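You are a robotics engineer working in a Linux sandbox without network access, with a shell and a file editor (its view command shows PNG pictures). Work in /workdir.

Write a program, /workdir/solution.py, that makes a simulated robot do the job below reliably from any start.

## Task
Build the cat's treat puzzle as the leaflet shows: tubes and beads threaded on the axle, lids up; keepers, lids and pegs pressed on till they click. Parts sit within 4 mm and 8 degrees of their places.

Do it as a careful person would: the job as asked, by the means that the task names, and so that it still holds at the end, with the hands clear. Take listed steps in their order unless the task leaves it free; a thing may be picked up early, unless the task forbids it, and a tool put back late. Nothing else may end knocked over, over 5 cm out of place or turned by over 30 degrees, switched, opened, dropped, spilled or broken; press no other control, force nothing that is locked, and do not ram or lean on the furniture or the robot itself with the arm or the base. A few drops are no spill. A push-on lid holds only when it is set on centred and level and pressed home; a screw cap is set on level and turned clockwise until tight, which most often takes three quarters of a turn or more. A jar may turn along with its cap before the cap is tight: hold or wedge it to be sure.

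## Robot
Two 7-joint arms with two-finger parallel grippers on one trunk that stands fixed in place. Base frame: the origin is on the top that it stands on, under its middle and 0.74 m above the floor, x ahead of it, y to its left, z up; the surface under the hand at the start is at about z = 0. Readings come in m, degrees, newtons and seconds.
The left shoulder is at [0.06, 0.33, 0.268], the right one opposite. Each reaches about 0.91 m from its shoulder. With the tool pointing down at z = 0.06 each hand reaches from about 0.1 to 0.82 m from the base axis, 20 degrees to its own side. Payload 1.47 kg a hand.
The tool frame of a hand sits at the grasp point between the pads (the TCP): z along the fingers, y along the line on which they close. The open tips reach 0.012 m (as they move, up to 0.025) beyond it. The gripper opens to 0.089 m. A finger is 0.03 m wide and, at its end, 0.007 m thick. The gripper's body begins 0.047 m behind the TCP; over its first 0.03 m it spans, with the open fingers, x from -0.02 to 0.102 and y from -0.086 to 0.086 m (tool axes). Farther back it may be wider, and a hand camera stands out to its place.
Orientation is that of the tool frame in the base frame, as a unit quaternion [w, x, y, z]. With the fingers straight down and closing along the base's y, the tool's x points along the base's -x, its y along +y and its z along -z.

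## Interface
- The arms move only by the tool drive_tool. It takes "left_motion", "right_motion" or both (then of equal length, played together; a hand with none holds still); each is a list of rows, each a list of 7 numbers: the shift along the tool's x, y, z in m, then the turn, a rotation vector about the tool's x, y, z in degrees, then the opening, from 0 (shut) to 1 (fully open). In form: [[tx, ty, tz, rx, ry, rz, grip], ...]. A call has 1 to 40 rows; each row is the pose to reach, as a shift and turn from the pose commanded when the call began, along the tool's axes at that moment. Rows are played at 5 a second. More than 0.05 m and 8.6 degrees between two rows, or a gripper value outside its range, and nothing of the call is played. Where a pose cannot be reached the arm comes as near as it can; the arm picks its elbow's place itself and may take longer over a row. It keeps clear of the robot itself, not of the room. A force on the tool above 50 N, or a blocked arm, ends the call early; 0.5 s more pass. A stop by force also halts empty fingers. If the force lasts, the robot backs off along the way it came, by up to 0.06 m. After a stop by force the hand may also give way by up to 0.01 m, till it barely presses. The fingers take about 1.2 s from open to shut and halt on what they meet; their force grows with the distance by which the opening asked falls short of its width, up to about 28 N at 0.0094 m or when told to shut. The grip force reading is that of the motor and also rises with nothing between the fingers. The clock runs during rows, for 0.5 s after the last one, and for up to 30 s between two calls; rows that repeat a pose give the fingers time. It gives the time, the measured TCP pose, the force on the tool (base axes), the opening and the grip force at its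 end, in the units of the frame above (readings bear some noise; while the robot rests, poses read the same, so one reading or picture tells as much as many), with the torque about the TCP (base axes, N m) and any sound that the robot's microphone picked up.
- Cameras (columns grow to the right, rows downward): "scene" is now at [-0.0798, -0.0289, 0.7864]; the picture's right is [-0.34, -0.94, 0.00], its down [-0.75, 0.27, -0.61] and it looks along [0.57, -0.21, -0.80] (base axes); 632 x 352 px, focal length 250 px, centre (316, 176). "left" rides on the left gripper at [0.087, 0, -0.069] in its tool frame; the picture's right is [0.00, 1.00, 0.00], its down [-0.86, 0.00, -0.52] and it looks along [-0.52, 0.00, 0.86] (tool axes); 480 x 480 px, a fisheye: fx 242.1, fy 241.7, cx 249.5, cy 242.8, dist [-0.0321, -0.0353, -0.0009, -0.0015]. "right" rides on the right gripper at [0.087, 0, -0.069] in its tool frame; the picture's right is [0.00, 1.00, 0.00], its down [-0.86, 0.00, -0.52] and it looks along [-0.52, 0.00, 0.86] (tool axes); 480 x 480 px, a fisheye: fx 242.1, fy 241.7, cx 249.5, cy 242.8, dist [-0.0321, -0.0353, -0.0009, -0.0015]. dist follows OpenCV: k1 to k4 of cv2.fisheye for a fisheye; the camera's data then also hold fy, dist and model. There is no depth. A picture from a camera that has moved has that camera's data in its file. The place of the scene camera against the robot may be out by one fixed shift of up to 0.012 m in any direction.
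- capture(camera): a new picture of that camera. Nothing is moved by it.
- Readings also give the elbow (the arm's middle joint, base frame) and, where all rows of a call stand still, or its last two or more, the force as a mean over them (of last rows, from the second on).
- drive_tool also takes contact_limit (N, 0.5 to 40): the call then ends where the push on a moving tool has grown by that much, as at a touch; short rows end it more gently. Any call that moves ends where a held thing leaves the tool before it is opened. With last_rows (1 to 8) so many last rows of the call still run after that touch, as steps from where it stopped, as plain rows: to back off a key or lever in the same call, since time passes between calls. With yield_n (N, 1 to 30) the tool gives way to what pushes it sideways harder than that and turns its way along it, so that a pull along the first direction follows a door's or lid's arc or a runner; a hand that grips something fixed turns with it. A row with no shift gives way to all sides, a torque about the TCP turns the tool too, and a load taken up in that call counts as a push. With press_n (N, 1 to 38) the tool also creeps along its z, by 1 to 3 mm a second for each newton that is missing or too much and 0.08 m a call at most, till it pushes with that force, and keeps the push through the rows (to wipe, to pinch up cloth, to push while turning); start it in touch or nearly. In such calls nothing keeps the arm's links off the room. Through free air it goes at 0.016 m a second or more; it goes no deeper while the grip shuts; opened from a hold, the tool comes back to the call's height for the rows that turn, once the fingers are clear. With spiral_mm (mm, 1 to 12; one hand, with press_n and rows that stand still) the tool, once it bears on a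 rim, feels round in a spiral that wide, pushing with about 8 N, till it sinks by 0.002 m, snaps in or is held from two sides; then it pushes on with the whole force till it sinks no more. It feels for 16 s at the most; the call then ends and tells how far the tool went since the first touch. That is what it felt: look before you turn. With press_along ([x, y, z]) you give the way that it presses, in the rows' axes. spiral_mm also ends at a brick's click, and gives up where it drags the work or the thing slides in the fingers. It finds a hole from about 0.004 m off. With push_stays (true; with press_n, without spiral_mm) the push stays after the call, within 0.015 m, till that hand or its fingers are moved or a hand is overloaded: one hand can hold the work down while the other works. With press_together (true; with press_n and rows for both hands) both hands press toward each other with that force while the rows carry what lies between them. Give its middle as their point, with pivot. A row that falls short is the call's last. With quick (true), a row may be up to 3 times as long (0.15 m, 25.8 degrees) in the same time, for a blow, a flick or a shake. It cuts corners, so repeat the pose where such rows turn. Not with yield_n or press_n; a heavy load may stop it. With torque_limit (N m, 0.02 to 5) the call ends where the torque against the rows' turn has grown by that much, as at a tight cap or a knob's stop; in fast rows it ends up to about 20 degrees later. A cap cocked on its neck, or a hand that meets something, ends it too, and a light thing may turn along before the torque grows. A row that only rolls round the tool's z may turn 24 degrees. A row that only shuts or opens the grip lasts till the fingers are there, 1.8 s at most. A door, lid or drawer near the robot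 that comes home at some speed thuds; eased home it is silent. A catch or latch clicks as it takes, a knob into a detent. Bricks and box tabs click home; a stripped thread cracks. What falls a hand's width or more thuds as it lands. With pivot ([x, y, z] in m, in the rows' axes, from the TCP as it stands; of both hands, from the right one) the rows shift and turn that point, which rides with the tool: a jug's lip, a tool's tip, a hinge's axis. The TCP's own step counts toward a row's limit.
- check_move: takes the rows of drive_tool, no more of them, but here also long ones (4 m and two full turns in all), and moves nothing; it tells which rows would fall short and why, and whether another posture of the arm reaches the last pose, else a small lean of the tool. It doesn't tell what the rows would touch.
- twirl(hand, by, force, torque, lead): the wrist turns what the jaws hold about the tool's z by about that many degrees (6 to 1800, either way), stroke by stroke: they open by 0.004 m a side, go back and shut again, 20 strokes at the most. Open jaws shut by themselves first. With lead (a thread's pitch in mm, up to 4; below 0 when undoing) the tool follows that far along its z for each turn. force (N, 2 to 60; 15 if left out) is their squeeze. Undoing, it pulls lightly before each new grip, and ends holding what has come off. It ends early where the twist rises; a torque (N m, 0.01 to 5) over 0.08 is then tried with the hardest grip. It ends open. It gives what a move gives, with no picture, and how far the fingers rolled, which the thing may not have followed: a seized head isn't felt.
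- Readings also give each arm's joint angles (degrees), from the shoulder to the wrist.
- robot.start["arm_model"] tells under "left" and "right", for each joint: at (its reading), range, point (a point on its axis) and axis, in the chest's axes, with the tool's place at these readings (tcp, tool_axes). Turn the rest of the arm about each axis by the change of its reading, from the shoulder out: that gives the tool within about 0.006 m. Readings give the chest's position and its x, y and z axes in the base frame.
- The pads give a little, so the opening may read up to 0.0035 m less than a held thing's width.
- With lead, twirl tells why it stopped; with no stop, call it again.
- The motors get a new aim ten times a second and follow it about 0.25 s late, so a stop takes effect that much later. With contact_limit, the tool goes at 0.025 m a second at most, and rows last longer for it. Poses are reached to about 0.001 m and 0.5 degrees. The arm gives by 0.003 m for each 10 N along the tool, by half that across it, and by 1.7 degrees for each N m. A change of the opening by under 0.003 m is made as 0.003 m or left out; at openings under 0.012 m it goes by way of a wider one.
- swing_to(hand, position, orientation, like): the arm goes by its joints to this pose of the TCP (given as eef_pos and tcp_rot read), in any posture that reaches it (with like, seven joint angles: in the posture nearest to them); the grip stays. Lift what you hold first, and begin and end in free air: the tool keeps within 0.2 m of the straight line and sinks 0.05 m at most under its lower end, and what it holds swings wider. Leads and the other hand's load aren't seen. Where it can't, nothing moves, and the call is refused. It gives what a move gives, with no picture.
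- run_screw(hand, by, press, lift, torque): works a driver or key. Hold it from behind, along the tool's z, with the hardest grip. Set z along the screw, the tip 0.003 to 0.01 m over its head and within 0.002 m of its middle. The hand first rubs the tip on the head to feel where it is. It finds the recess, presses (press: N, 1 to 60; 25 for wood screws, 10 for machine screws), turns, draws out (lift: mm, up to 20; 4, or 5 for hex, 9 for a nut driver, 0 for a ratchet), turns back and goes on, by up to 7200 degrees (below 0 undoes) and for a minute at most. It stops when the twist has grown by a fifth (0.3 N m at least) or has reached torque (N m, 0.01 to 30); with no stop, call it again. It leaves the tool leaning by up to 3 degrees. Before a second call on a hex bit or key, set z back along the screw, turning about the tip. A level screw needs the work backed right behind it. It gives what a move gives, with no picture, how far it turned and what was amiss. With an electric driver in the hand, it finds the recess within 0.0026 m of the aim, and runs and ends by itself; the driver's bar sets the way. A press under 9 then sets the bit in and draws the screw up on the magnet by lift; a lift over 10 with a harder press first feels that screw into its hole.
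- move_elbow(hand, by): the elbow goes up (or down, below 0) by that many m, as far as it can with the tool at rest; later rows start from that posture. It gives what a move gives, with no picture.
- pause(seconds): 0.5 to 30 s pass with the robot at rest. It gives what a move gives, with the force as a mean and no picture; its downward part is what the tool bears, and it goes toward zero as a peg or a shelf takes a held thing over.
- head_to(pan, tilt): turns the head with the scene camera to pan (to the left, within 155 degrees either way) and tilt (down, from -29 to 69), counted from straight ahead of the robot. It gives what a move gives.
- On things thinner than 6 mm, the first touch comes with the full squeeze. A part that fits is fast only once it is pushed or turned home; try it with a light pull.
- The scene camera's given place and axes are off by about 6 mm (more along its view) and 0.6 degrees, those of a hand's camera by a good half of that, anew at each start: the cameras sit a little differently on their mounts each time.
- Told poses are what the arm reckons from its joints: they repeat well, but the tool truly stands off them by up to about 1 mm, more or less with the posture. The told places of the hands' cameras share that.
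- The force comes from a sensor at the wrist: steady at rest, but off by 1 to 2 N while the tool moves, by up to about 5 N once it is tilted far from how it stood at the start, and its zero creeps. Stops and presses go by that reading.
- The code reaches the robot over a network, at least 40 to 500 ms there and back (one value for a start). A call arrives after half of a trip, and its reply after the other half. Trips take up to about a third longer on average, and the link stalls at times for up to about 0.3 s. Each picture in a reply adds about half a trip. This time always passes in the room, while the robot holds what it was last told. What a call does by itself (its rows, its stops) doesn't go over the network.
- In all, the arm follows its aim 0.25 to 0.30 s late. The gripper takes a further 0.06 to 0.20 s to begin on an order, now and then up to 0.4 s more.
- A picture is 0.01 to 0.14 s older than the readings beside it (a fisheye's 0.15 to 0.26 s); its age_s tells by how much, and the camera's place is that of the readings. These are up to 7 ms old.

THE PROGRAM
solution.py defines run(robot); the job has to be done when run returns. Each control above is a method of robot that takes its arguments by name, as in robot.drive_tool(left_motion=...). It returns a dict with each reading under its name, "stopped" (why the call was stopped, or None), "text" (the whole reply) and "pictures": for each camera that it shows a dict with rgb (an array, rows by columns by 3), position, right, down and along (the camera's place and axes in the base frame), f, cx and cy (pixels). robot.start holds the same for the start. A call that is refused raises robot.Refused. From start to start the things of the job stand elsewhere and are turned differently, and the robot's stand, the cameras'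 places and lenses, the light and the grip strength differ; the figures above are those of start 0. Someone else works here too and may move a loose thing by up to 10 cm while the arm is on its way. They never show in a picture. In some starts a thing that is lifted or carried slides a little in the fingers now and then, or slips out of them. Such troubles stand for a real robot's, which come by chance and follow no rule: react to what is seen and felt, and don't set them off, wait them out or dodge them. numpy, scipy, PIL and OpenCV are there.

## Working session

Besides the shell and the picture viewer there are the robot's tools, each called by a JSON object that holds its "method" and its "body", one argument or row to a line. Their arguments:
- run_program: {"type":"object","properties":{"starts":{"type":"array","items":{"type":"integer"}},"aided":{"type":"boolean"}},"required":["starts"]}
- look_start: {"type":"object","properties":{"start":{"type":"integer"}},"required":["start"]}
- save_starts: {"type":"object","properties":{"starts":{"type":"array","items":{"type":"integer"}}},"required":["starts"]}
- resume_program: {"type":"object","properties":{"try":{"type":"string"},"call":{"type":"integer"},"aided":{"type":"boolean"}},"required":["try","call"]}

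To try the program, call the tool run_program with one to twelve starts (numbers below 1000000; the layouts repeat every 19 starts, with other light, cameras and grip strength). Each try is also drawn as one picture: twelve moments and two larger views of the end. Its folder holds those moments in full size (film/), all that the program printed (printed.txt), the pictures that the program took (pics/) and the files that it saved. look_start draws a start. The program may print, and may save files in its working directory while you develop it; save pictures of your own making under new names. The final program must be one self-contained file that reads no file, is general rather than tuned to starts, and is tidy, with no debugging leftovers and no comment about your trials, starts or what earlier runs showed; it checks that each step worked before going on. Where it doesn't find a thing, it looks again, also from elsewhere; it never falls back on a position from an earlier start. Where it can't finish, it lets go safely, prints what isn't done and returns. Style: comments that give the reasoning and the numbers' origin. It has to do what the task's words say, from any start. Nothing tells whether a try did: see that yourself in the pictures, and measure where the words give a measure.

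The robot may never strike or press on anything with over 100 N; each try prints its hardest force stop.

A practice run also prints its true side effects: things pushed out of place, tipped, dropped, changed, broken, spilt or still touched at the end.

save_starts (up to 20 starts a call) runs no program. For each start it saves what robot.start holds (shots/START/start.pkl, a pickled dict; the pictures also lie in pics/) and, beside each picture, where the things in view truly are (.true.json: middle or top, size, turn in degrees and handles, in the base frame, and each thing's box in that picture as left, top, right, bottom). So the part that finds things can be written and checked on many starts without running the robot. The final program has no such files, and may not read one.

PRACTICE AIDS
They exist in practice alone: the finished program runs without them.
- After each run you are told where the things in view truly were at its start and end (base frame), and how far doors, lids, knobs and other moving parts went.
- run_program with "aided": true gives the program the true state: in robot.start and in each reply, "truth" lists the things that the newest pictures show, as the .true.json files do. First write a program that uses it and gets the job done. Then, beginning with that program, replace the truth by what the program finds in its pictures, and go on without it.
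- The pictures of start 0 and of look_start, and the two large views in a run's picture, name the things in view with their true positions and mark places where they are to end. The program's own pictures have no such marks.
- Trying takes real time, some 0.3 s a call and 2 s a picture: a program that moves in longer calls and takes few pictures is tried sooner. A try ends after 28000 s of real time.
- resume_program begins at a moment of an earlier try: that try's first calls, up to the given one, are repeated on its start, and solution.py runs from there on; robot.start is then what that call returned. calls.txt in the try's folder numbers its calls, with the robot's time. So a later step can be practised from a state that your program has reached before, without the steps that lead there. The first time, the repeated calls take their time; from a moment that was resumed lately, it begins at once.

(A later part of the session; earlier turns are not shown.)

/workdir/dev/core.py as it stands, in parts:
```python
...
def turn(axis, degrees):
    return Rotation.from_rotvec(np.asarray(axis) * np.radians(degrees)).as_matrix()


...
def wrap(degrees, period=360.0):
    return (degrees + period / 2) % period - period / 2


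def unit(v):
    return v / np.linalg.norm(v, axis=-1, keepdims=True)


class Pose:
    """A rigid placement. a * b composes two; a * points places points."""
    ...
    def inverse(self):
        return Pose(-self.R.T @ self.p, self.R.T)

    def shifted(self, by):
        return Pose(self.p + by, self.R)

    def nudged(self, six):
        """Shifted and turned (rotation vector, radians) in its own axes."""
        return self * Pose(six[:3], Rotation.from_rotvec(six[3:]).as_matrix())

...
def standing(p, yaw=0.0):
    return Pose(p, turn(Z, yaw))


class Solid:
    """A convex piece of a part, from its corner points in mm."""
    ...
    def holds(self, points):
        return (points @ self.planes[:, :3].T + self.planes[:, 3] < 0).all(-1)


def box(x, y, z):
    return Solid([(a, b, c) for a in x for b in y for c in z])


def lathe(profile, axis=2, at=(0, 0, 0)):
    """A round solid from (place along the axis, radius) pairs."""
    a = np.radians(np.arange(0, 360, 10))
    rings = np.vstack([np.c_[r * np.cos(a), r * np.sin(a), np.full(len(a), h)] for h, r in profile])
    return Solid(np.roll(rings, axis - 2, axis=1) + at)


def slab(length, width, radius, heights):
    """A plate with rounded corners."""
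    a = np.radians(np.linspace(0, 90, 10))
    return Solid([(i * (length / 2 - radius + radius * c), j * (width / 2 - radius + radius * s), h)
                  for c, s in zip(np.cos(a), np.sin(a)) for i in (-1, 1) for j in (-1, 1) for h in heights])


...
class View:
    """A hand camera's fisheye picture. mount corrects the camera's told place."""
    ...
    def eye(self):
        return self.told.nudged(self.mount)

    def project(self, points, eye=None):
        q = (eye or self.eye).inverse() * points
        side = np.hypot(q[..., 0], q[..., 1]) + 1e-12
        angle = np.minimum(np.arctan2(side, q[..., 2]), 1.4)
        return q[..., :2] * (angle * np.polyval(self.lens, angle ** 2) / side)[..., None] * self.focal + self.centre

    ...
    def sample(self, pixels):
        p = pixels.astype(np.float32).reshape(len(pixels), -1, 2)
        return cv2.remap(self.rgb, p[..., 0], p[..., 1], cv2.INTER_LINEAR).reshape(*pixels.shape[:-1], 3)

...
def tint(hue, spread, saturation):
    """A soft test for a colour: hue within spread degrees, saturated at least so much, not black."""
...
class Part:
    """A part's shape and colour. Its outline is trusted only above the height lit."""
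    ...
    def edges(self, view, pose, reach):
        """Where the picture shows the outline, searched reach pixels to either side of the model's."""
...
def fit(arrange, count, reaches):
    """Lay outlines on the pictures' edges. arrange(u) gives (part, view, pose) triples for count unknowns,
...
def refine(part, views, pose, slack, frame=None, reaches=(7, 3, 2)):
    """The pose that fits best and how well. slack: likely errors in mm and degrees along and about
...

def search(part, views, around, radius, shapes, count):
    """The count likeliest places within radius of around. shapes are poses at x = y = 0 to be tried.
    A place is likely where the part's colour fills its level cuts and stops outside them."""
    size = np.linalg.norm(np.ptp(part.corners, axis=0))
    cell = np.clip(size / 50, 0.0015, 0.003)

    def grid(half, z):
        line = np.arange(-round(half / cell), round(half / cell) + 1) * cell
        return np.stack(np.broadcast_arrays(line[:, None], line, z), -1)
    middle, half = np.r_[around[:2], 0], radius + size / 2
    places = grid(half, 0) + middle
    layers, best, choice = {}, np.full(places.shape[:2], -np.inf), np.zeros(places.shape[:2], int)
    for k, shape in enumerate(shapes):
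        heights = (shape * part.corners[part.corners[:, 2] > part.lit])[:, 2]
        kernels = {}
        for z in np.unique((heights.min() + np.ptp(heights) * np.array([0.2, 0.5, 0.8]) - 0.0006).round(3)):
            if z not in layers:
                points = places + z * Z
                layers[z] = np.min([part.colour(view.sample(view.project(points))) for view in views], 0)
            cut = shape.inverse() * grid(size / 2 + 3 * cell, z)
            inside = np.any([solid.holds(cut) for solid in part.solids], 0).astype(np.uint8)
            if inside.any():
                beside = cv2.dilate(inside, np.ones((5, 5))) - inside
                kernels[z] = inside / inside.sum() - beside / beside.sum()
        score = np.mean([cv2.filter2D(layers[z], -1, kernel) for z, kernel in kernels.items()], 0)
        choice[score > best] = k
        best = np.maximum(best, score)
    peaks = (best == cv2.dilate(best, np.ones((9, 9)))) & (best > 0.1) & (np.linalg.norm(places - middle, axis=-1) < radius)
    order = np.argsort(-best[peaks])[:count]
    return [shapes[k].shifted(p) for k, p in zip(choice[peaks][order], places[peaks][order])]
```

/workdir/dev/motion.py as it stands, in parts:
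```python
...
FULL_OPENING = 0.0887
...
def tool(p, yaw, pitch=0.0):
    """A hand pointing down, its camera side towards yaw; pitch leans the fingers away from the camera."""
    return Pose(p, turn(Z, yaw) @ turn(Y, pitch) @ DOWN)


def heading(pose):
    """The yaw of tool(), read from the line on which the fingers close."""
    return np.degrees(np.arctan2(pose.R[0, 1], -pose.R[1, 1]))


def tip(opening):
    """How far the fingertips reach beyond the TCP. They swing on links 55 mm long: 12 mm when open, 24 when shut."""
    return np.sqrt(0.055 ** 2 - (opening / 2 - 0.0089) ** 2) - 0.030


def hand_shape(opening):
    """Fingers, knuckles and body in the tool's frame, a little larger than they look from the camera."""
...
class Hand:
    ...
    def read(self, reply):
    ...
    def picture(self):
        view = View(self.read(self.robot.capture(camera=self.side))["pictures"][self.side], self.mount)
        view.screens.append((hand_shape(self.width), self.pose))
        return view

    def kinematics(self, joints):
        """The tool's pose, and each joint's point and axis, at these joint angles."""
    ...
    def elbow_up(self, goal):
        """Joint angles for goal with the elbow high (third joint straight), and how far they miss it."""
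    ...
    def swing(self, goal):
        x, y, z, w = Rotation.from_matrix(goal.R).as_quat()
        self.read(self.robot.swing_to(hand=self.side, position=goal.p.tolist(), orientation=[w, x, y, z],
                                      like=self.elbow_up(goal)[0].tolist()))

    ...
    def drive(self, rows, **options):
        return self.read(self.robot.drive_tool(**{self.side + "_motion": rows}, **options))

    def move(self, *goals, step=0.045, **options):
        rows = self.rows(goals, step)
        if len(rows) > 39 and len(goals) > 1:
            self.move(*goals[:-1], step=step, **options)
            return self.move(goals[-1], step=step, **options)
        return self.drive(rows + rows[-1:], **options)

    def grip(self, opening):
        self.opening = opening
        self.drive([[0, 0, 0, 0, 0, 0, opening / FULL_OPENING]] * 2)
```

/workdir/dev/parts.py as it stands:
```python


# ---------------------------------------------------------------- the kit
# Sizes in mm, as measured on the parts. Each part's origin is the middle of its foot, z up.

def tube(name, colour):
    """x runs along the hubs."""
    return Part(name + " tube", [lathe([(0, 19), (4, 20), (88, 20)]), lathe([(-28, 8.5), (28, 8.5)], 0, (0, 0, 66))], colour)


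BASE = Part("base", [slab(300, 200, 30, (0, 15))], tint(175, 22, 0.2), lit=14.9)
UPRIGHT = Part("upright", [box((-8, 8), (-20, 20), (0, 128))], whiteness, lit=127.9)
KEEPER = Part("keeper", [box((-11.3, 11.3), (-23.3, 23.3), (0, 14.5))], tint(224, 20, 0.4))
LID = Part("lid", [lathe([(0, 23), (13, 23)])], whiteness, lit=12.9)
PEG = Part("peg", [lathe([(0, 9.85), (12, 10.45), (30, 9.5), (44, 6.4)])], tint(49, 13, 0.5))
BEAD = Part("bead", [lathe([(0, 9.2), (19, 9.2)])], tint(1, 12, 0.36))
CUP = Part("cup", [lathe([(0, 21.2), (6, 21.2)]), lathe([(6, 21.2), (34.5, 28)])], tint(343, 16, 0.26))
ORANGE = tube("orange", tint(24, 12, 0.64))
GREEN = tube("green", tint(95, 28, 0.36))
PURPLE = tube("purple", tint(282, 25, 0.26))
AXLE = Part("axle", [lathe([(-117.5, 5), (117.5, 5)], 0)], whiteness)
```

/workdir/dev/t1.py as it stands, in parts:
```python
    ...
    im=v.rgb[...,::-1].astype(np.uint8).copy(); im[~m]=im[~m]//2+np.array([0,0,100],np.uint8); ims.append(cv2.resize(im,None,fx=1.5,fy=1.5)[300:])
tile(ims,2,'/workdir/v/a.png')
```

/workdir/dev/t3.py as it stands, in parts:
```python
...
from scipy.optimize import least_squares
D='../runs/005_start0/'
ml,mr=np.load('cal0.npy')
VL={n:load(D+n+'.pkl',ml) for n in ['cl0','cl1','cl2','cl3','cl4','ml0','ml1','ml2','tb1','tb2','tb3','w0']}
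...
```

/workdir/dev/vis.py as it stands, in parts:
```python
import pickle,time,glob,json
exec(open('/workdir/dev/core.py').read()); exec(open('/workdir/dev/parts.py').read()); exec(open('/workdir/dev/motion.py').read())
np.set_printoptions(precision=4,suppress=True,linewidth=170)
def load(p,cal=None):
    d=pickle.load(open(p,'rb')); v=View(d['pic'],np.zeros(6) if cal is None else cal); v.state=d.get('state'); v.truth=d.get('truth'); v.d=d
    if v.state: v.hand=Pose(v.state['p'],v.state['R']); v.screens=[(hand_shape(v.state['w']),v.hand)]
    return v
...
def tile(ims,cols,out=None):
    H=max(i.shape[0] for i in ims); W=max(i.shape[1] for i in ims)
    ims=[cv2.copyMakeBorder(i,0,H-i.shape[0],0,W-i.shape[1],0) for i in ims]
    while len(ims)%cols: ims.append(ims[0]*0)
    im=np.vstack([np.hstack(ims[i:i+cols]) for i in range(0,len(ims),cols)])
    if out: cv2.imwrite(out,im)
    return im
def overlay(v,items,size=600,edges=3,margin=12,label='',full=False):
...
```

```bash
cd /workdir/dev; python3 - <<'E'
s=open('core.py').read()
s=s.replace('''def slab(length, width, radius, heights):
    """A plate with rounded corners."""
    a = np.radians(np.linspace(0, 90, 10))
    return Solid([(i * (length / 2 - radius + radius * c), j * (width / 2 - radius + radius * s), h)
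                  for c, s in zip(np.cos(a), np.sin(a)) for i in (-1, 1) for j in (-1, 1) for h in heights])
''','''def slab(x, y, profile):
    """A plate with rounded corners, centred at plus and minus x and y, from (height, radius) pairs."""
    a = np.radians(np.linspace(0, 90, 10))
    return Solid([(i * (x + r * c), j * (y + r * s), h)
                  for c, s in zip(np.cos(a), np.sin(a)) for i in (-1, 1) for j in (-1, 1) for h, r in profile])
''')
i=s.index('def search(')
s=s[:i]+'''def search(part, views, around, radius, shapes, count):
    """The count likeliest places within radius of around. shapes are poses at x = y = 0 to be tried.
    A place is likely where the part's colour fills its level cuts and stops outside them on all four sides."""
    size = np.linalg.norm(np.ptp(part.corners, axis=0))
    cell = np.clip(size / 50, 0.0015, 0.003)

    def grid(half, z):
        line = np.arange(-round(half / cell), round(half / cell) + 1) * cell
        return np.stack(np.broadcast_arrays(line[:, None], line, z), -1)
    middle = np.r_[around[:2], 0]
    places = grid(radius + size / 2, 0) + middle
    layers, best, choice = {}, np.full(places.shape[:2], -np.inf), np.zeros(places.shape[:2], int)
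    for k, shape in enumerate(shapes):
        heights = (shape * part.corners[part.corners[:, 2] > part.lit])[:, 2]
        contrasts = []
        for z in np.unique((heights.min() + np.ptp(heights) * np.array([0.2, 0.5, 0.8])).round(3)):
            if z not in layers:
                layers[z] = np.min([part.colour(view.sample(view.project(places + z * Z))) for view in views], 0)
            cut = grid(size / 2 + 3 * cell, z)
            inside = np.any([solid.holds(shape.inverse() * cut) for solid in part.solids], 0).astype(np.uint8)
            if inside.any():
                beside = cv2.dilate(inside, np.ones((5, 5))) > inside
                level = cut[..., :2] @ turn(Z, shape.yaw)[:2, :2]
                a, b = np.moveaxis(level / (abs(level[inside > 0]).max(0) + cell), -1, 0)
                sides = [beside & side for side in (a >= abs(b), -a >= abs(b), b > abs(a), -b > abs(a))]
                contrasts.append([cv2.filter2D(layers[z], -1, inside / inside.sum() - side / max(side.sum(), 1))
                                  for side in sides])
        score = 1 - np.exp(-3 * np.mean(contrasts, 0)).mean(0)
        choice[score > best] = k
        best = np.maximum(best, score)
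    peaks = (best == cv2.dilate(best, np.ones((9, 9)))) & (best > 0.1) & (np.linalg.norm(places - middle, axis=-1) < radius)
    order = np.argsort(-best[peaks])[:count]
    return [shapes[k].shifted(p) for k, p in zip(choice[peaks][order], places[peaks][order])]
'''
open('core.py','w').write(s)
s=open('parts.py').read()
s=s.replace('[slab(300, 200, 30, (0, 15))], tint(175, 22, 0.2), lit=14.9)','[slab(120, 70, [(0, 30), (13.6, 30), (15, 28.6)])], tint(175, 22, 0.2), lit=13.5)')
s=s.replace('''UPRIGHT = Part("upright", [box((-8, 8), (-20, 20), (0, 128))], whiteness, lit=127.9)''','''UPRIGHT = Part("upright", [box((-8, 8), (-20, 20), (0, 128))], whiteness)
UPRIGHT_TOP = Part("upright", [box((-8, 8), (-20, 20), (126.8, 128))], whiteness)''')
s=s.replace('''LID = Part("lid", [lathe([(0, 23), (13, 23)])], whiteness, lit=12.9)''','''LID = Part("lid", [lathe([(11.8, 22.6), (13, 22.6)])], whiteness)''')
open('parts.py','w').write(s)
E
cat > t4.py <<'E'
from vis import *
D='../runs/005_start0/'
ml=np.array([1.9,0,-4.4,.6,3.7,1.4])/1000; mr=np.array([1.5,-.2,.3,2.5,1.2,.3])/1000; np.save('cal0.npy',[ml,mr])
VL={n:load(D+n+'.pkl',ml) for n in ['ml0','ml1','ml2','tb1','tb2','tb3','w0']}
P0={GREEN:standing([.4393,.0967,.008],95),PURPLE:standing([.6394,.1138,.008],95),ORANGE:standing([.5394,.1051,.008],95)}
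zs=[0,10,30,50,66,80,88]
from scipy.optimize import least_squares
for part in P0:
    p,m=refine(part,list(VL.values()),P0[part],(3,3,0,0,0,3)); P0[part]=p; print(part.name,p.p,p.yaw,m)
# residual in mm by height
rows=[]
for part,p in P0.items():
    for v in VL.values():
        pts,px,n,_=part.edges(v,p,4)
        if not len(pts): continue
        r=-((v.project(p*pts)-px)*n).sum(1)*np.linalg.norm(p*pts-v.eye.p,axis=1)/242*1000
        rows+= [(*q*1000,e) for q,e in zip(pts,r)]
R=np.array(rows); rad=np.hypot(R[:,0],R[:,1]); body=(abs(rad-20)<0.3)|(R[:,2]<4.1)
for a,b in ((-1,0.1),(0.1,4.1),(4.1,15),(15,30),(30,45),(45,60),(60,75),(75,87.9),(87.9,89)):
    k=body&(R[:,2]>a)&(R[:,2]<=b); print(a,b,k.sum(),np.percentile(R[k,3],[25,50,75]) if k.any() else '')
hub=~body
for nm,k in (('hub end',hub&(abs(R[:,0])>27.9)),('hub side',hub&(abs(R[:,0])<27.9)),('hub up',hub&(R[:,2]>71)),('hub down',hub&(R[:,2]<61))): print(nm,k.sum(),np.percentile(R[k,3],[25,50,75]))
tile([overlay(VL[n],[(q,P0[q])],450,3,8,n) for n,q in (('tb1',GREEN),('tb1',ORANGE),('tb1',PURPLE),('tb2',PURPLE),('tb3',GREEN),('tb3',ORANGE),('tb2',GREEN),('tb2',ORANGE))],4,'/workdir/v/a.png')
E
python3 t4.py
```

```text
green tube [0.439  0.0971 0.008 ] 93.89324829013415 0.7598566308243727
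purple tube [0.639  0.1134 0.008 ] 93.99204680387165 0.7288317256162915
orange tube [0.539 0.105 0.008] 95.36004592411369 0.6374085684430512
-1 0.1 285 [-1.7671 -1.0204 -0.5601]
0.1 4.1 214 [-1.0501 -0.5666 -0.1996]
4.1 15 191 [-1.2315 -0.9073 -0.5422]
15 30 262 [-1.1427 -0.8182 -0.465 ]
30 45 236 [-0.9044 -0.5566 -0.3406]
45 60 190 [-0.6862 -0.3311 -0.0692]
60 75 184 [-0.6842 -0.4183 -0.0746]
75 87.9 162 [-0.708  -0.3954 -0.051 ]
87.9 89 510 [-1.4861 -0.6323 -0.0471]
hub end 287 [-0.6141 -0.2206  0.1532]
hub side 128 [-0.7381  0.019   1.1189]
hub up 124 [-0.8042 -0.4479 -0.1371]
hub down 41 [0.2475 0.9435 1.3224]
```

View /workdir/v/a.png

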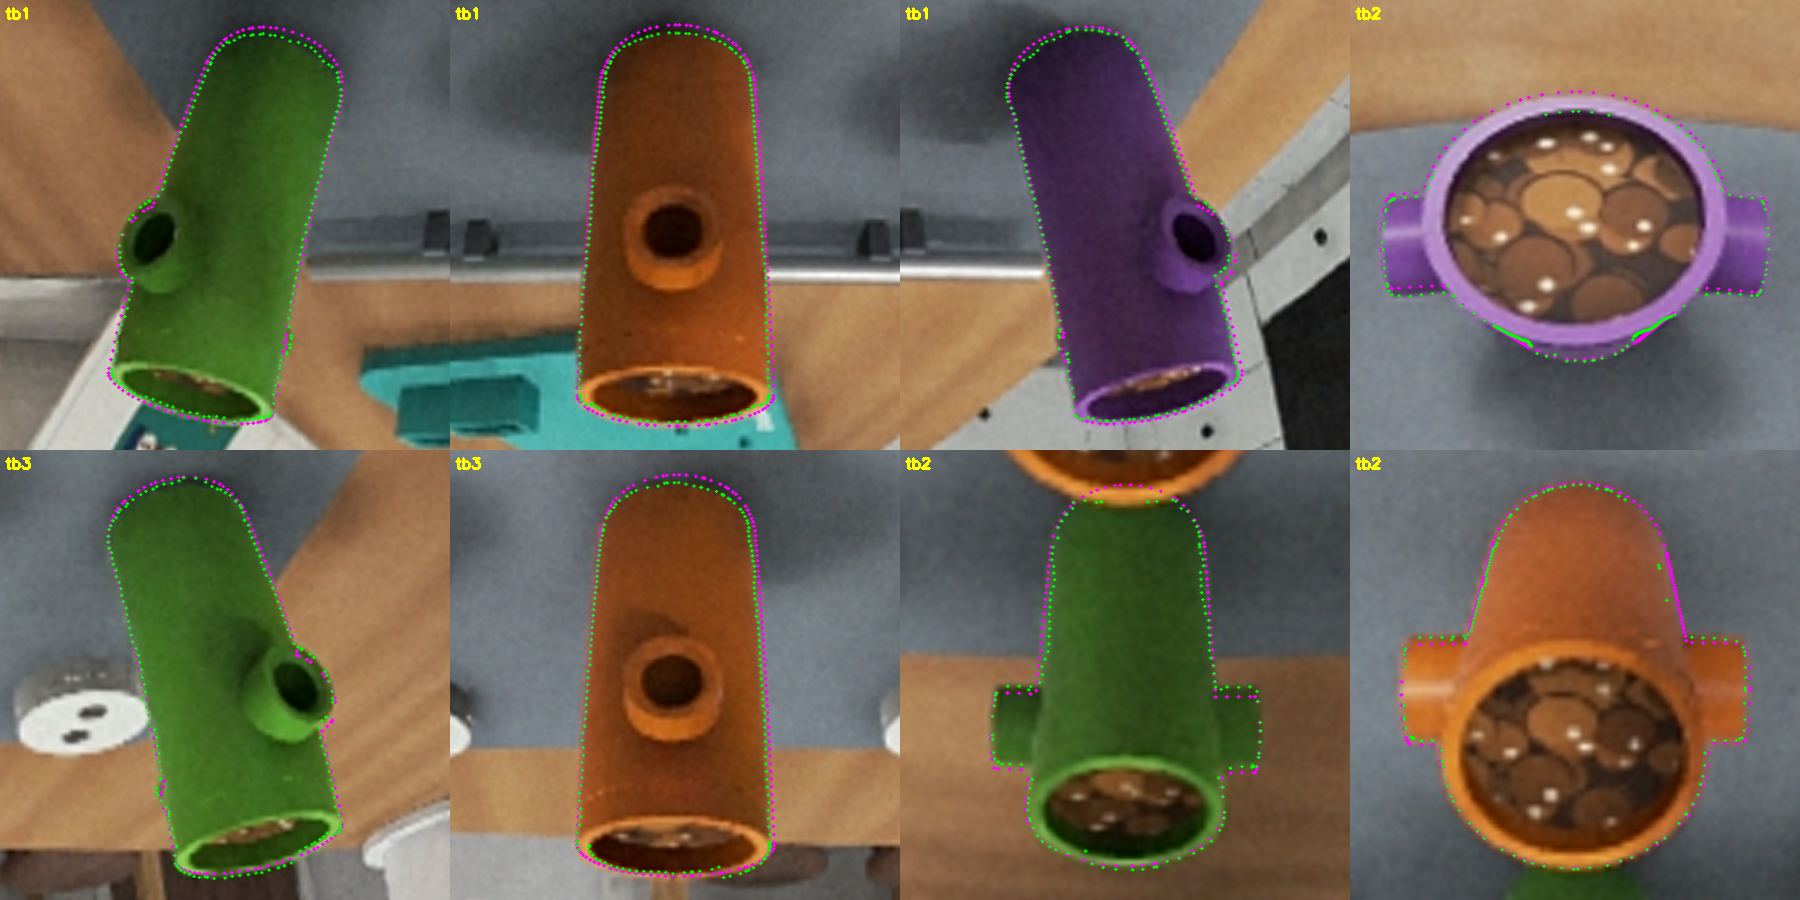

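```bash
cd /workdir/dev; cat > t5.py <<'E'
from vis import *
np.set_printoptions(precision=3)
class Rb: pass
def hands(n):
    r=Rb(); r.start=pickle.load(open(f'../shots/{n}/start.pkl','rb')); return Hand(r,'left'),Hand(r,'right')
def things(n):
    T={}
    for c in ('scene','left','right'):
        for t in json.load(open(f'../shots/{n}/pics/000_{c}.true.json'))['things']: T[(t['name'],round(t['centre'][0],2),round(t['centre'][1],2))]=t
    return list(T.values())
if __name__=='__main__':
  for n in range(19):
    L,R=hands(n); s=f'{n} sh {np.array(R.model["point"][1])} '
    for t in things(n):
        if 'treat' in t['name']:
            ok=[p for p in (0,-10,-20,-30,-40,-50) if R.elbow_up(tool([*t['centre'][:2],0.15],t['yaw'],p))[1]<2e-4]
            s+=f" {t['name'][:2]} {t['centre'][:2]} {ok[:1]}"
    print(s)
  for nm,h,g in (('L st',L,tool([.3,.315,.08],90)),('L st',L,tool([.3,.315,.08],90,20)),('R',R,tool([.3,.05,.07],90)),('R',R,tool([.3,.05,.07],90,-40)),('R',R,tool([.3,.07,.07],90,-70)),('R',R,tool([.3,.07,.07],-90,45)),('R',R,tool([.3,.07,.07],-80,45)),('R',R,tool([.45,-.05,.25],-90,45)),('R',R,tool([.45,-.05,.25],90,-70)),('bead',R,tool([.65,-.65,.025],-90,-45)),('bead',R,tool([.65,-.65,.025],0,-45)),('bead',R,tool([.65,-.65,.025],0,20)),('bead',R,tool([.65,-.65,.025],90,20))):
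    j,m=h.elbow_up(g); print(nm,g.p,j.round(),round(m,4),'elbow',h.kinematics(j)[1][3],'wrist',h.kinematics(j)[1][5])
E
python3 t5.py
```

```text
0 sh [ 0.06 -0.33  0.  ]  or [0.541, 0.106] [0] gr [0.442, 0.097] [0] pu [0.641, 0.115] [-10]
1 sh [ 0.06 -0.33  0.  ]  or [0.579, 0.102] [0] gr [0.479, 0.107] [0] pu [0.679, 0.098] [-20]
2 sh [ 0.06 -0.33  0.  ]  or [0.552, 0.124] [0] gr [0.453, 0.109] [0] pu [0.651, 0.139] [-30]
3 sh [ 0.06 -0.33  0.  ]  or [0.57, 0.102] [0] gr [0.47, 0.106] [0] pu [0.67, 0.098] [-20]
4 sh [ 0.06 -0.33  0.  ]  or [0.564, 0.109] [0] gr [0.464, 0.103] [0] pu [0.664, 0.114] [-20]
5 sh [ 0.06 -0.33  0.  ]  or [0.559, 0.127] [0] gr [0.459, 0.13] [0] pu [0.659, 0.124] [-20]
6 sh [ 0.06 -0.33  0.  ]  or [0.545, 0.119] [0] gr [0.445, 0.114] [0] pu [0.645, 0.124] [-20]
7 sh [ 0.06 -0.33  0.  ]  or [0.57, 0.113] [0] gr [0.47, 0.123] [0] pu [0.669, 0.104] [-20]
8 sh [ 0.06 -0.33  0.  ]  or [0.548, 0.101] [0] gr [0.448, 0.102] [0] pu [0.648, 0.1] [-10]
9 sh [ 0.06 -0.33  0.  ]  or [0.552, 0.122] [0] gr [0.453, 0.135] [0] pu [0.651, 0.109] [-10]
10 sh [ 0.06 -0.33  0.  ]  or [0.561, 0.111] [0] gr [0.461, 0.112] [0] pu [0.661, 0.109] [-20]
11 sh [ 0.06 -0.33  0.  ]  or [0.559, 0.117] [0] gr [0.459, 0.122] [0] pu [0.659, 0.112] [-20]
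12 sh [ 0.06 -0.33  0.  ]  or [0.543, 0.105] [0] gr [0.443, 0.101] [0] pu [0.643, 0.11] [-10]
13 sh [ 0.06 -0.33  0.  ]  or [0.541, 0.101] [0] gr [0.441, 0.1] [0] pu [0.641, 0.102] [-10]
14 sh [ 0.06 -0.33  0.  ]  or [0.584, 0.16] [-10] gr [0.484, 0.16] [0] pu [0.684, 0.16] [-40]
15 sh [ 0.06 -0.33  0.  ]  or [0.551, 0.113] [0] gr [0.452, 0.127] [0] pu [0.651, 0.1] [-10]
16 sh [ 0.06 -0.33  0.  ]  or [0.58, 0.125] [0] gr [0.48, 0.121] [0] pu [0.68, 0.128] [-30]
17 sh [ 0.06 -0.33  0.  ]  or [0.576, 0.12] [0] gr [0.476, 0.122] [0] pu [0.676, 0.117] [-20]
18 sh [ 0.06 -0.33  0.  ]  or [0.53, 0.125] [0] gr [0.431, 0.136] [0] pu [0.63, 0.114] [-10]
L st [0.3   0.315 0.08 ] [  4. -32.   0. 173.   0.  39.  94.] 0.0 elbow [-0.051  0.337  0.544] wrist [0.224 0.32  0.327]
L st [0.3   0.315 0.08 ] [-10. -28.   0. 171.  29.  45.  58.] 0.0001 elbow [-0.029  0.314  0.551] wrist [0.236 0.362 0.326]
R [0.3  0.05 0.07] [ 58.  11.   0. 132.   0.  37. -32.] 0.0 elbow [ 0.117 -0.239  0.546] wrist [ 0.259 -0.014  0.317]
R [0.3  0.05 0.07] [  55.    6.    0.  145.  103.   22. -132.] 0.0 elbow [ 0.109 -0.261  0.553] wrist [ 0.244 -0.069  0.292]
R [0.3  0.07 0.07] [  41.   16.    0.  149.  125.   61. -167.] 0.0 elbow [ 0.159 -0.244  0.535] wrist [ 0.283 -0.136  0.224]
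R [0.3  0.07 0.07] [ 54.   9.   0. 142. 112.  26.  39.] 0.0 elbow [ 0.116 -0.251  0.549] wrist [ 0.252 -0.063  0.286]
R [0.3  0.07 0.07] [ 50.  10.   0. 141.  97.  33.  42.] 0.0001 elbow [ 0.125 -0.251  0.547] wrist [ 0.273 -0.072  0.284]
R [ 0.45 -0.05  0.25] [ 21.  -8.   0. 132.  56.  53.  76.] 0.0 elbow [ 0.07  -0.326  0.565] wrist [ 0.376 -0.212  0.437]
R [ 0.45 -0.05  0.25] [  11.   -3.    0.  137.   83.   68. -131.] 0.0 elbow [ 0.098 -0.322  0.563] wrist [ 0.392 -0.265  0.381]
bead [ 0.65  -0.65   0.025] [-18.  50.   0.  86. -64.  49. 118.] 0.0001 elbow [ 0.304 -0.41   0.418] wrist [ 0.583 -0.501  0.225]
bead [ 0.65  -0.65   0.025] [ -30.   43.    0.   99.   97.   21. -120.] 0.0 elbow [ 0.266 -0.448  0.447] wrist [ 0.502 -0.584  0.226]
bead [ 0.65  -0.65   0.025] [-25.  86.   0.  10.  -8. 101. -26.] 0.0216 elbow [ 0.328 -0.456  0.236] wrist [ 0.643 -0.604  0.28 ]
bead [ 0.65  -0.65   0.025] [-24.  49.   0.  83. -27.  44. -95.] 0.0001 elbow [ 0.292 -0.433  0.422] wrist [ 0.574 -0.559  0.254]
```

```bash
cd /workdir/dev; sed -i 's/lathe(\[(0, 19), (4, 20), (88, 20)\]), lathe(\[(-28, 8.5), (28, 8.5)\], 0, (0, 0, 66))/lathe([(0, 18.5), (4, 19.3), (88, 19.7)]), lathe([(-28, 8.8), (28, 8.8)], 0, (0, 0, 65.3))/' parts.py
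cat > dbg.py <<'E'

import pickle, time as _t, os as _os, re as _re
np.set_printoptions(precision=4,suppress=True,linewidth=200)
_known={}; _count=[0]; LABEL=['']
def _watch(truth):
    for t in truth or []:
        c=np.r_[t['centre'],t['tilt']/1000]; K=_known.setdefault(t['name'],[])
        if not any(np.linalg.norm(c-k)<0.0025 for k in K):
            if _count[0]>0: print(f"      truth {t['name']} {t['centre']} yaw {t['yaw']} tilt {t['tilt']}")
            K.append(c)
def _picture(h):
    r=h.read(h.robot.capture(camera=h.side)); pic=r['pictures'][h.side]
    if not _known: _watch(h.robot.start.get('truth'))
    _count[0]+=1
    pickle.dump({'pic':pic,'truth':r.get('truth'),'side':h.side,'mount':h.mount.copy(),'label':LABEL[0],'state':{'p':h.pose.p,'R':h.pose.R,'w':h.width}},open(f'v{_count[0]:03d}.pkl','wb'))
    print(f"   pic {_count[0]} {h.side[0]} {LABEL[0]} t={r['time']}"); _watch(r.get('truth'))
    v=View(pic,h.mount); v.screens.append((hand_shape(h.width),h.pose)); v.truth=r.get('truth'); return v
Hand.picture=_picture
def snap(h,name): LABEL[0]=name; return h.picture()
def say(h,label,goal=None):
    e='' if goal is None else f"err {np.round((h.pose.p-goal.p)*1000,1)} {np.round(Rotation.from_matrix(h.pose.R@goal.R.T).as_rotvec(degrees=True),1)}"
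    extra={k:(v[:90] if isinstance(v,str) else v) for k,v in h.reply.items() if not k.startswith(('left_','right_','chest','head','left j','right j')) and k not in('text','pictures','truth','arm_model') and v is not None}
    more=[l for l in h.reply['text'].split('\n') if not _re.match('(time|left|right|chest|head|stopped)',l)]
    print(label,h.side[0],h.pose.p,e,'F',h.force,'w',h.width,'J',h.joints.round(0),extra,*more)
CAMP=np.array([0.087,0,-0.069]); CAMA=unit(np.array([-0.52,0,0.855]))
def lookpose(tgt,dist,yaw,pitch):
    R=tool((0,0,0),yaw,pitch).R
    return Pose(np.array(tgt)-R@CAMA*dist-R@CAMP,R)
def settle(h,g,label=None):
    for k in range(3):
        h.move(g)
        if label: say(h,f'  {label} settle{k}',g)
        if np.linalg.norm((h.pose.p-g.p)[:2])<0.0003 and k: break
def weigh(h,label):
    h.read(h.robot.pause(seconds=1.0)); say(h,label)
def steps(h,d,n,stop=30):
    f0=h.force.copy(); k=0
    for i in range(n):
        row=[*map(float,h.pose.R.T@np.array(d)),0,0,0,h.opening/FULL_OPENING]
        h.drive([row,row,row]); say(h,f'   step{i}'); k+=1
        if np.linalg.norm(h.force-f0)>stop or h.reply['stopped']: break
    return k
def unsteps(h,d,k):
    h.drive([[*map(float,h.pose.R.T@np.array(d)*-k),0,0,0,h.opening/FULL_OPENING]]*2)
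E
cat > e5.py <<'E'

def calibrate(h,looks):
    c=np.array([0.53,-0.2,0.015]); V=[]; pose=None
    for d,y,p in looks:
        g=lookpose(c,d,y,p); h.move(g); V.append(snap(h,'cal'))
        if pose is None:
            pose=search(BASE,V,c,0.17,[standing((0,0,0),y) for y in range(0,180,6)],1)[0]
            pose,m=refine(BASE,V,pose,(20,20,0,0,0,8),reaches=(12,5,2)); c=pose*[0,0,.015]+(0.05*Y if h.side=='left' else 0)
    def arrange(u):
        h.mount[:]=u[:6]*np.repeat([0.004,0.007],3)
        there=pose.nudged(np.r_[u[6:9]*[.01,.01,.001],0,0,u[9]*0.05])
        return [(BASE,v,there) for v in V]
    u,m=fit(arrange,10,(12,6,3,2)); pose=arrange(u)[0][2]; print('CAL',h.side,h.mount*1000,pose.p,pose.yaw,m)
    return standing([*pose.p[:2],0],pose.yaw)
def rebase(h,B,label):
    v=snap(h,label); q,m=refine(BASE,[v],B,(5,5,0,0,0,3))
    print('  base',(q.p-B.p)*1000,round(q.yaw-B.yaw,2),round(m,2))
    if m<0.55:
        c=search(BASE,[v],B.p,0.13,[standing((0,0,0),B.yaw+y) for y in range(-30,31,5)],1)[0]
        q,m=refine(BASE,[v],c,(20,20,0,0,0,8),reaches=(12,5,2)); print('  BASE MOVED',q.p,q.yaw,m)
    return q,v
def true(v,name,near):
    T=[t for t in v.truth if name in t['name']]
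    if not T: return None
    t=min(T,key=lambda t:np.linalg.norm(np.array(t['centre'][:2])-near[:2]))
    return standing([*t['centre'][:2],t['foot_top_z'][0]],t['yaw']) if t['tilt']<3 else None
def take(h,part,name,pose,hz,yawoff,opening,hover,yaw=None):
    """pose: foot frame"""
    for k in range(3):
        y=wrap(pose.yaw+yawoff,180) if yaw is None else yaw
        if yawoff==0 and yaw is None: y=wrap(pose.yaw-90,180)+90
        h.opening=opening
        h.move(tool([*pose.p[:2],max(hover,0.2)],y),tool([*pose.p[:2],hover],y)); v=snap(h,'hover '+name)
        t=true(v,name,pose.p) if name!='peg' else pose
        if t is None: return None
        if np.linalg.norm(t.p-pose.p)>0.006: print('  MOVED',name,(t.p-pose.p)*1000); pose=t; continue
        q,m=refine(part,[v],t,(3,3,0,0,0,3 if yaw is None else 0)); print('  hover fit',name,(q.p-t.p)*1000,round(q.yaw-t.yaw,1),round(m,2))
        pose=q if m>0.7 else t
        break
    g=tool([*pose.p[:2],pose.p[2]+hz],y); h.move(g.shifted(0.02*Z),step=0.03); h.move(g,contact_limit=4); say(h,' down',g); h.grip(0); say(h,' grip',g)
    held=h.pose.inverse()*pose; held.p[1]=0
    h.move(g.shifted(0.03*Z),step=0.015); h.move(tool([*pose.p[:2],0.28 if name=='upright' else 0.21],y),step=0.03); say(h,' lifted'); snap(h,'lifted '+name)
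    return held,pose
def put(h,held,B,local,gap,name,yaw=None,stop=18):
    z=h.pose.p[2]
    for k in range(3):
        goal=B*local; g=goal*held.inverse(); g=tool(g.p,heading(g) if yaw is None else yaw)
        if yaw is not None: g=tool(goal.p-g.R@held.p,yaw)
        h.move(tool([*g.p[:2],z],heading(g)),g.shifted((gap+0.025)*Z),step=0.04); say(h,' over',g.shifted((gap+0.025)*Z))
        if h.width<0.003: print('  LOST',name); snap(h,'lost'); h.move(tool([*h.pose.p[:2],0.3],0,-20)); snap(h,'lost'); return None,B
        B2,v=rebase(h,B,'over '+name); moved=np.linalg.norm(B2.p-B.p)>0.005; B=B2
        if not moved: break
        h.move(tool([*h.pose.p[:2],z],heading(g)))
    goal=B*local; g=goal*held.inverse(); g=tool(g.p,heading(g)) if yaw is None else tool(goal.p-tool(g.p,yaw).R@held.p,yaw)
    settle(h,g.shifted((gap+0.003)*Z),name); h.move(g.shifted(-0.002*Z),contact_limit=4); say(h,' touch',g)
    d=[0,0,-.002]; k=steps(h,d,8,stop); snap(h,'seated '+name); unsteps(h,d,k)
    return g,B
def press(h,p,yaw,name):
    h.move(tool([*h.pose.p[:2],p[2]+0.045],heading(h.pose)),step=0.02); snap(h,'set '+name); h.grip(0)
    g=tool(p+tip(0)*Z,yaw); h.move(g.shifted(0.012*Z)); h.move(g.shifted(-0.004*Z),contact_limit=3); say(h,' finger',g)
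    out=unit(np.r_[g.p[:2]-[0.06,-0.33],0]); d=-0.003*Z-0.0006*out; k=steps(h,d,8,36); unsteps(h,d,k); say(h,' eased',g)
    h.move(g.shifted(0.04*Z)); snap(h,'pressed '+name); h.move(tool([*g.p[:2],0.22],yaw))
def run(robot):
    L,R=Hand(robot,'left'),Hand(robot,'right')
    L.swing(tool([0.42,0.22,0.28],0)); say(L,'ready'); R.swing(tool([0.50,-0.30,0.28],0)); say(R,'ready')
    B=calibrate(R,[(.28,0,-25),(.25,90,-15),(.2,45,15),(.25,-80,-15),(.18,0,-20)])
    R.move(tool([0.5,-0.4,0.28],0)); R.move(lookpose([0.52,-0.6,0.008],0.33,0,-31)); v=snap(R,'right mat')
    ups=sorted([t for t in v.truth if t['name']=='upright'],key=lambda t:t['centre'][0]); allt=v.truth
    pegs=[refine(PEG,[v],c,(5,5,0,0,0,0)) for c in search(PEG,[v],(0.5,-0.52),0.12,[standing((0,0,.008))],5)]; pegs=[p for p,m in pegs if m>0.8]; print('pegs',len(pegs))
    print('ups',[(c.p,c.yaw) for c in search(UPRIGHT_TOP,[v],(0.5,-0.62),0.15,[standing((0,0,.008),y) for y in range(0,180,15)],3)])
    placed=[]
    for t in ups[::-1]:
        p=standing([*t['centre'][:2],0.008],t['yaw']); s=-1 if t['yaw']>0 else 1
        R.move(tool([p.p[0]-0.087,p.p[1],0.2],0)); snap(R,'top upright')
        r=take(R,UPRIGHT_TOP,'upright',p,0.120,90,0.04,0.19)
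        if not r: continue
        g,B=put(R,r[0],B,standing([s*.1155,.05,.015],0 if s<0 else 180),0.026,'upright')
        if g is None: continue
        R.grip(0.04); R.move(R.pose.shifted(0.06*Z),step=0.02); snap(R,'set upright'); R.move(tool([*R.pose.p[:2],0.25],heading(R.pose))); placed.append(s)
    R.move(tool([0.5,-0.5,0.28],0))
    calibrate(L,[(.28,0,-20),(.28,90,5),(.22,50,20),(.27,-100,-31),(.25,-50,-35)])
    L.move(tool([0.5,0.05,0.28],0)); L.move(lookpose([0.56,0.13,0.008],0.33,0,-31)); v=snap(L,'left mat')
    for part,name,spot in ((GREEN,'green',(0.32,0.12)),):
        r=take(L,part,name,true(v,name,np.zeros(2)),0.072,0,0.062,0.145)
        if r:
            g=tool([*spot,0.072],90); L.move(g.shifted(0.12*Z),g.shifted(0.01*Z)); say(L,' over'); snap(L,'over green'); L.move(g.shifted(-.003*Z),contact_limit=3); say(L,' touch',g); L.grip(0.062); L.move(g.shifted(0.1*Z)); snap(L,'set green')
    t=[t for t in v.truth if t['name']=='axle'][0]
    for k in range(2):
        A=standing(t['centre'],wrap(t['yaw'],180)); p=A*[-.1175+.016-.015,0,0]
        L.opening=0.03; L.move(tool([*p[:2],0.2],A.yaw),tool([*p[:2],0.12],A.yaw)); v=snap(L,'hover axle'); t2=[t for t in v.truth if t['name']=='axle'][0]
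        if t2['centre']==t['centre']: break
        t=t2
    L.move(tool([*p[:2],0.05],A.yaw)); L.move(tool([*p[:2],0.036],A.yaw),contact_limit=4); L.grip(0); say(L,' grip'); L.move(tool([*p[:2],0.06],A.yaw),step=0.01); L.move(tool([*p[:2],0.2],A.yaw),step=0.02); snap(L,'lifted axle')
    L.move(tool([0.35,0.2,0.2],-45),tool([0.32,0.38,0.2],-90),tool([0.32,0.40,0.082],-90),step=0.03); say(L,' station'); snap(L,'station axle')
    for t,s in zip([t for t in allt if 'keeper' in t['name']],placed):
        R.move(tool([*R.pose.p[:2],0.22],heading(R.pose)))
        r=take(R,KEEPER,'keeper',standing([*t['centre'][:2],0.008],wrap(t['yaw']-90,180)+90),0.0225,0,0.058,0.085)
        if not r: continue
        g,B=put(R,r[0],B,standing([s*.1155,.05,.1325],0),0.0105,'keeper',stop=12)
        if g is None: continue
        R.grip(0.058); press(R,B*[s*.1155,.05,.147],heading(g),'keeper')
    snap(L,'station axle')
    for p,xy in zip(pegs,((-.12,-.068),(.024,-.036))):
        r=take(R,PEG,'peg',p,0.034,90,0.036,0.10,yaw=0)
        if not r: continue
        g,B=put(R,r[0],B,standing([*xy,.015],0),0.01,'peg',yaw=B.yaw-90,stop=12)
        if g is None: continue
        R.grip(0.036); press(R,B*[*xy,.059],heading(g),'peg')
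    t=[t for t in allt if 'cup' in t['name']][0]
    r=take(R,CUP,'cup',standing([*t['centre'][:2],0.008]),0.036,90,0.072,0.10,yaw=0)
    if r:
        g,B=put(R,r[0],B,standing([.1,-.052,.015],0),0.006,'cup',yaw=B.yaw-90,stop=8)
        R.grip(0.072); R.move(R.pose.shifted(0.07*Z),step=0.02); snap(R,'set cup'); R.move(tool([*R.pose.p[:2],0.25],0))
    snap(L,'station axle'); say(L,'end')
E
cat core.py parts.py motion.py dbg.py e5.py > ../solution.py; python3 -c "import ast;ast.parse(open('/workdir/solution.py').read())"
```

```text
(no output)
```

{"method": "run_program", "body": {
  "starts": [1],
  "aided": true
}}

```text
start 1: the program crashed; ended at 10 s after 4 calls; force stops 0; side effects: none; picture: runs/008_start1/film.png
truly, at the start (base frame, m): cat puzzle base middle [0.516, -0.246, 0.021], turned 105.0 degrees; upright middle [0.445, -0.635, 0.072], turned 90.0 degrees; upright middle [0.525, -0.635, 0.072], turned -90.0 degrees; axle middle [0.575, 0.022, 0.023], turned -3.0 degrees; orange treat tube middle [0.579, 0.102, 0.052], turned 87.0 degrees; green treat tube middle [0.479, 0.107, 0.052], turned 87.0 degrees; purple treat tube middle [0.679, 0.098, 0.052], turned 87.0 degrees; spacer bead middle [0.635, -0.645, 0.018], turned 90.0 degrees; spacer bead middle [0.635, -0.585, 0.018], turned 90.0 degrees; paw cup middle [0.635, -0.495, 0.025], turned 90.0 degrees; axle keeper middle [0.445, -0.565, 0.016], turned 90.0 degrees; axle keeper middle [0.525, -0.565, 0.016], turned 90.0 degrees; tube lid middle [0.683, 0.187, 0.015], turned 87.0 degrees; tube lid middle [0.583, 0.192, 0.015], turned 87.0 degrees; tube lid middle [0.483, 0.197, 0.015], turned 87.0 degrees; maze peg middle [0.435, -0.51, 0.03], turned 90.0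 degrees
truly, at the end (base frame, m): cat puzzle base middle [0.516, -0.246, 0.021], turned 105.0 degrees; upright middle [0.445, -0.635, 0.072], turned 90.0 degrees; upright middle [0.525, -0.635, 0.072], turned -90.0 degrees; axle middle [0.575, 0.022, 0.023], turned -3.0 degrees; orange treat tube middle [0.579, 0.102, 0.052], turned 87.0 degrees; green treat tube middle [0.479, 0.107, 0.052], turned 87.0 degrees; purple treat tube middle [0.679, 0.098, 0.052], turned 87.0 degrees; spacer bead middle [0.635, -0.645, 0.018], turned 90.0 degrees; spacer bead middle [0.635, -0.585, 0.018], turned 90.0 degrees; paw cup middle [0.635, -0.495, 0.025], turned 90.0 degrees; axle keeper middle [0.445, -0.565, 0.016], turned 90.0 degrees; axle keeper middle [0.525, -0.565, 0.016], turned 90.0 degrees; tube lid middle [0.683, 0.187, 0.015], turned 87.0 degrees; tube lid middle [0.583, 0.192, 0.015], turned 87.0 degrees; tube lid middle [0.483, 0.197, 0.015], turned 87.0 degrees; maze peg middle [0.435, -0.51, 0.03], turned 90.0 degrees
ready l [0.4201 0.2205 0.2796]  F [0.1 0.1 0. ] w 0.0888 J [ 15. -20.   2. 128.   0.  72.  17.] {'time': 4.0}
ready r [ 0.4996 -0.3006  0.2798]  F [ 0.  -0.1  0. ] w 0.0888 J [  5.  -7.  -1. 116.   0.  71.   4.] {'time': 8.0}
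Traceback (most recent call last):
  File "solution.py", line 572, in run
    B=calibrate(R,[(.28,0,-25),(.25,90,-15),(.2,45,15),(.25,-80,-15),(.18,0,-20)])
  File "solution.py", line 511, in calibrate
    g=lookpose(c,d,y,p); h.move(g); V.append(snap(h,'cal'))
                                             ~~~~^^^^^^^^^
  File "solution.py", line 481, in snap
    def snap(h,name): LABEL[0]=name; return h.picture()
                                            ~~~~~~~~~^^
  File "solution.py", line 474, in _picture
    r=h.read(h.robot.capture(camera=h.side)); pic=r['pictures'][h.side]
  File "solution.py", line 389, in read
    w, *xyz = reply[self.side + "_tcp_rot"]
              ~~~~~^^^^^^^^^^^^^^^^^^^^^^^^
KeyError: 'right_tcp_rot'
```

```bash
cd /workdir/dev; sed -i 's/View(self.read(self.robot.capture(camera=self.side))\["pictures"\]/View(self.robot.capture(camera=self.side)["pictures"]/' motion.py; sed -i "s/r=h.read(h.robot.capture(camera=h.side)); pic/r=h.robot.capture(camera=h.side); pic/; s/ t={r\['time'\]}/ t={h.reply['time']}/" dbg.py
cat core.py parts.py motion.py dbg.py e5.py > ../solution.py
```

```text
(no output)
```

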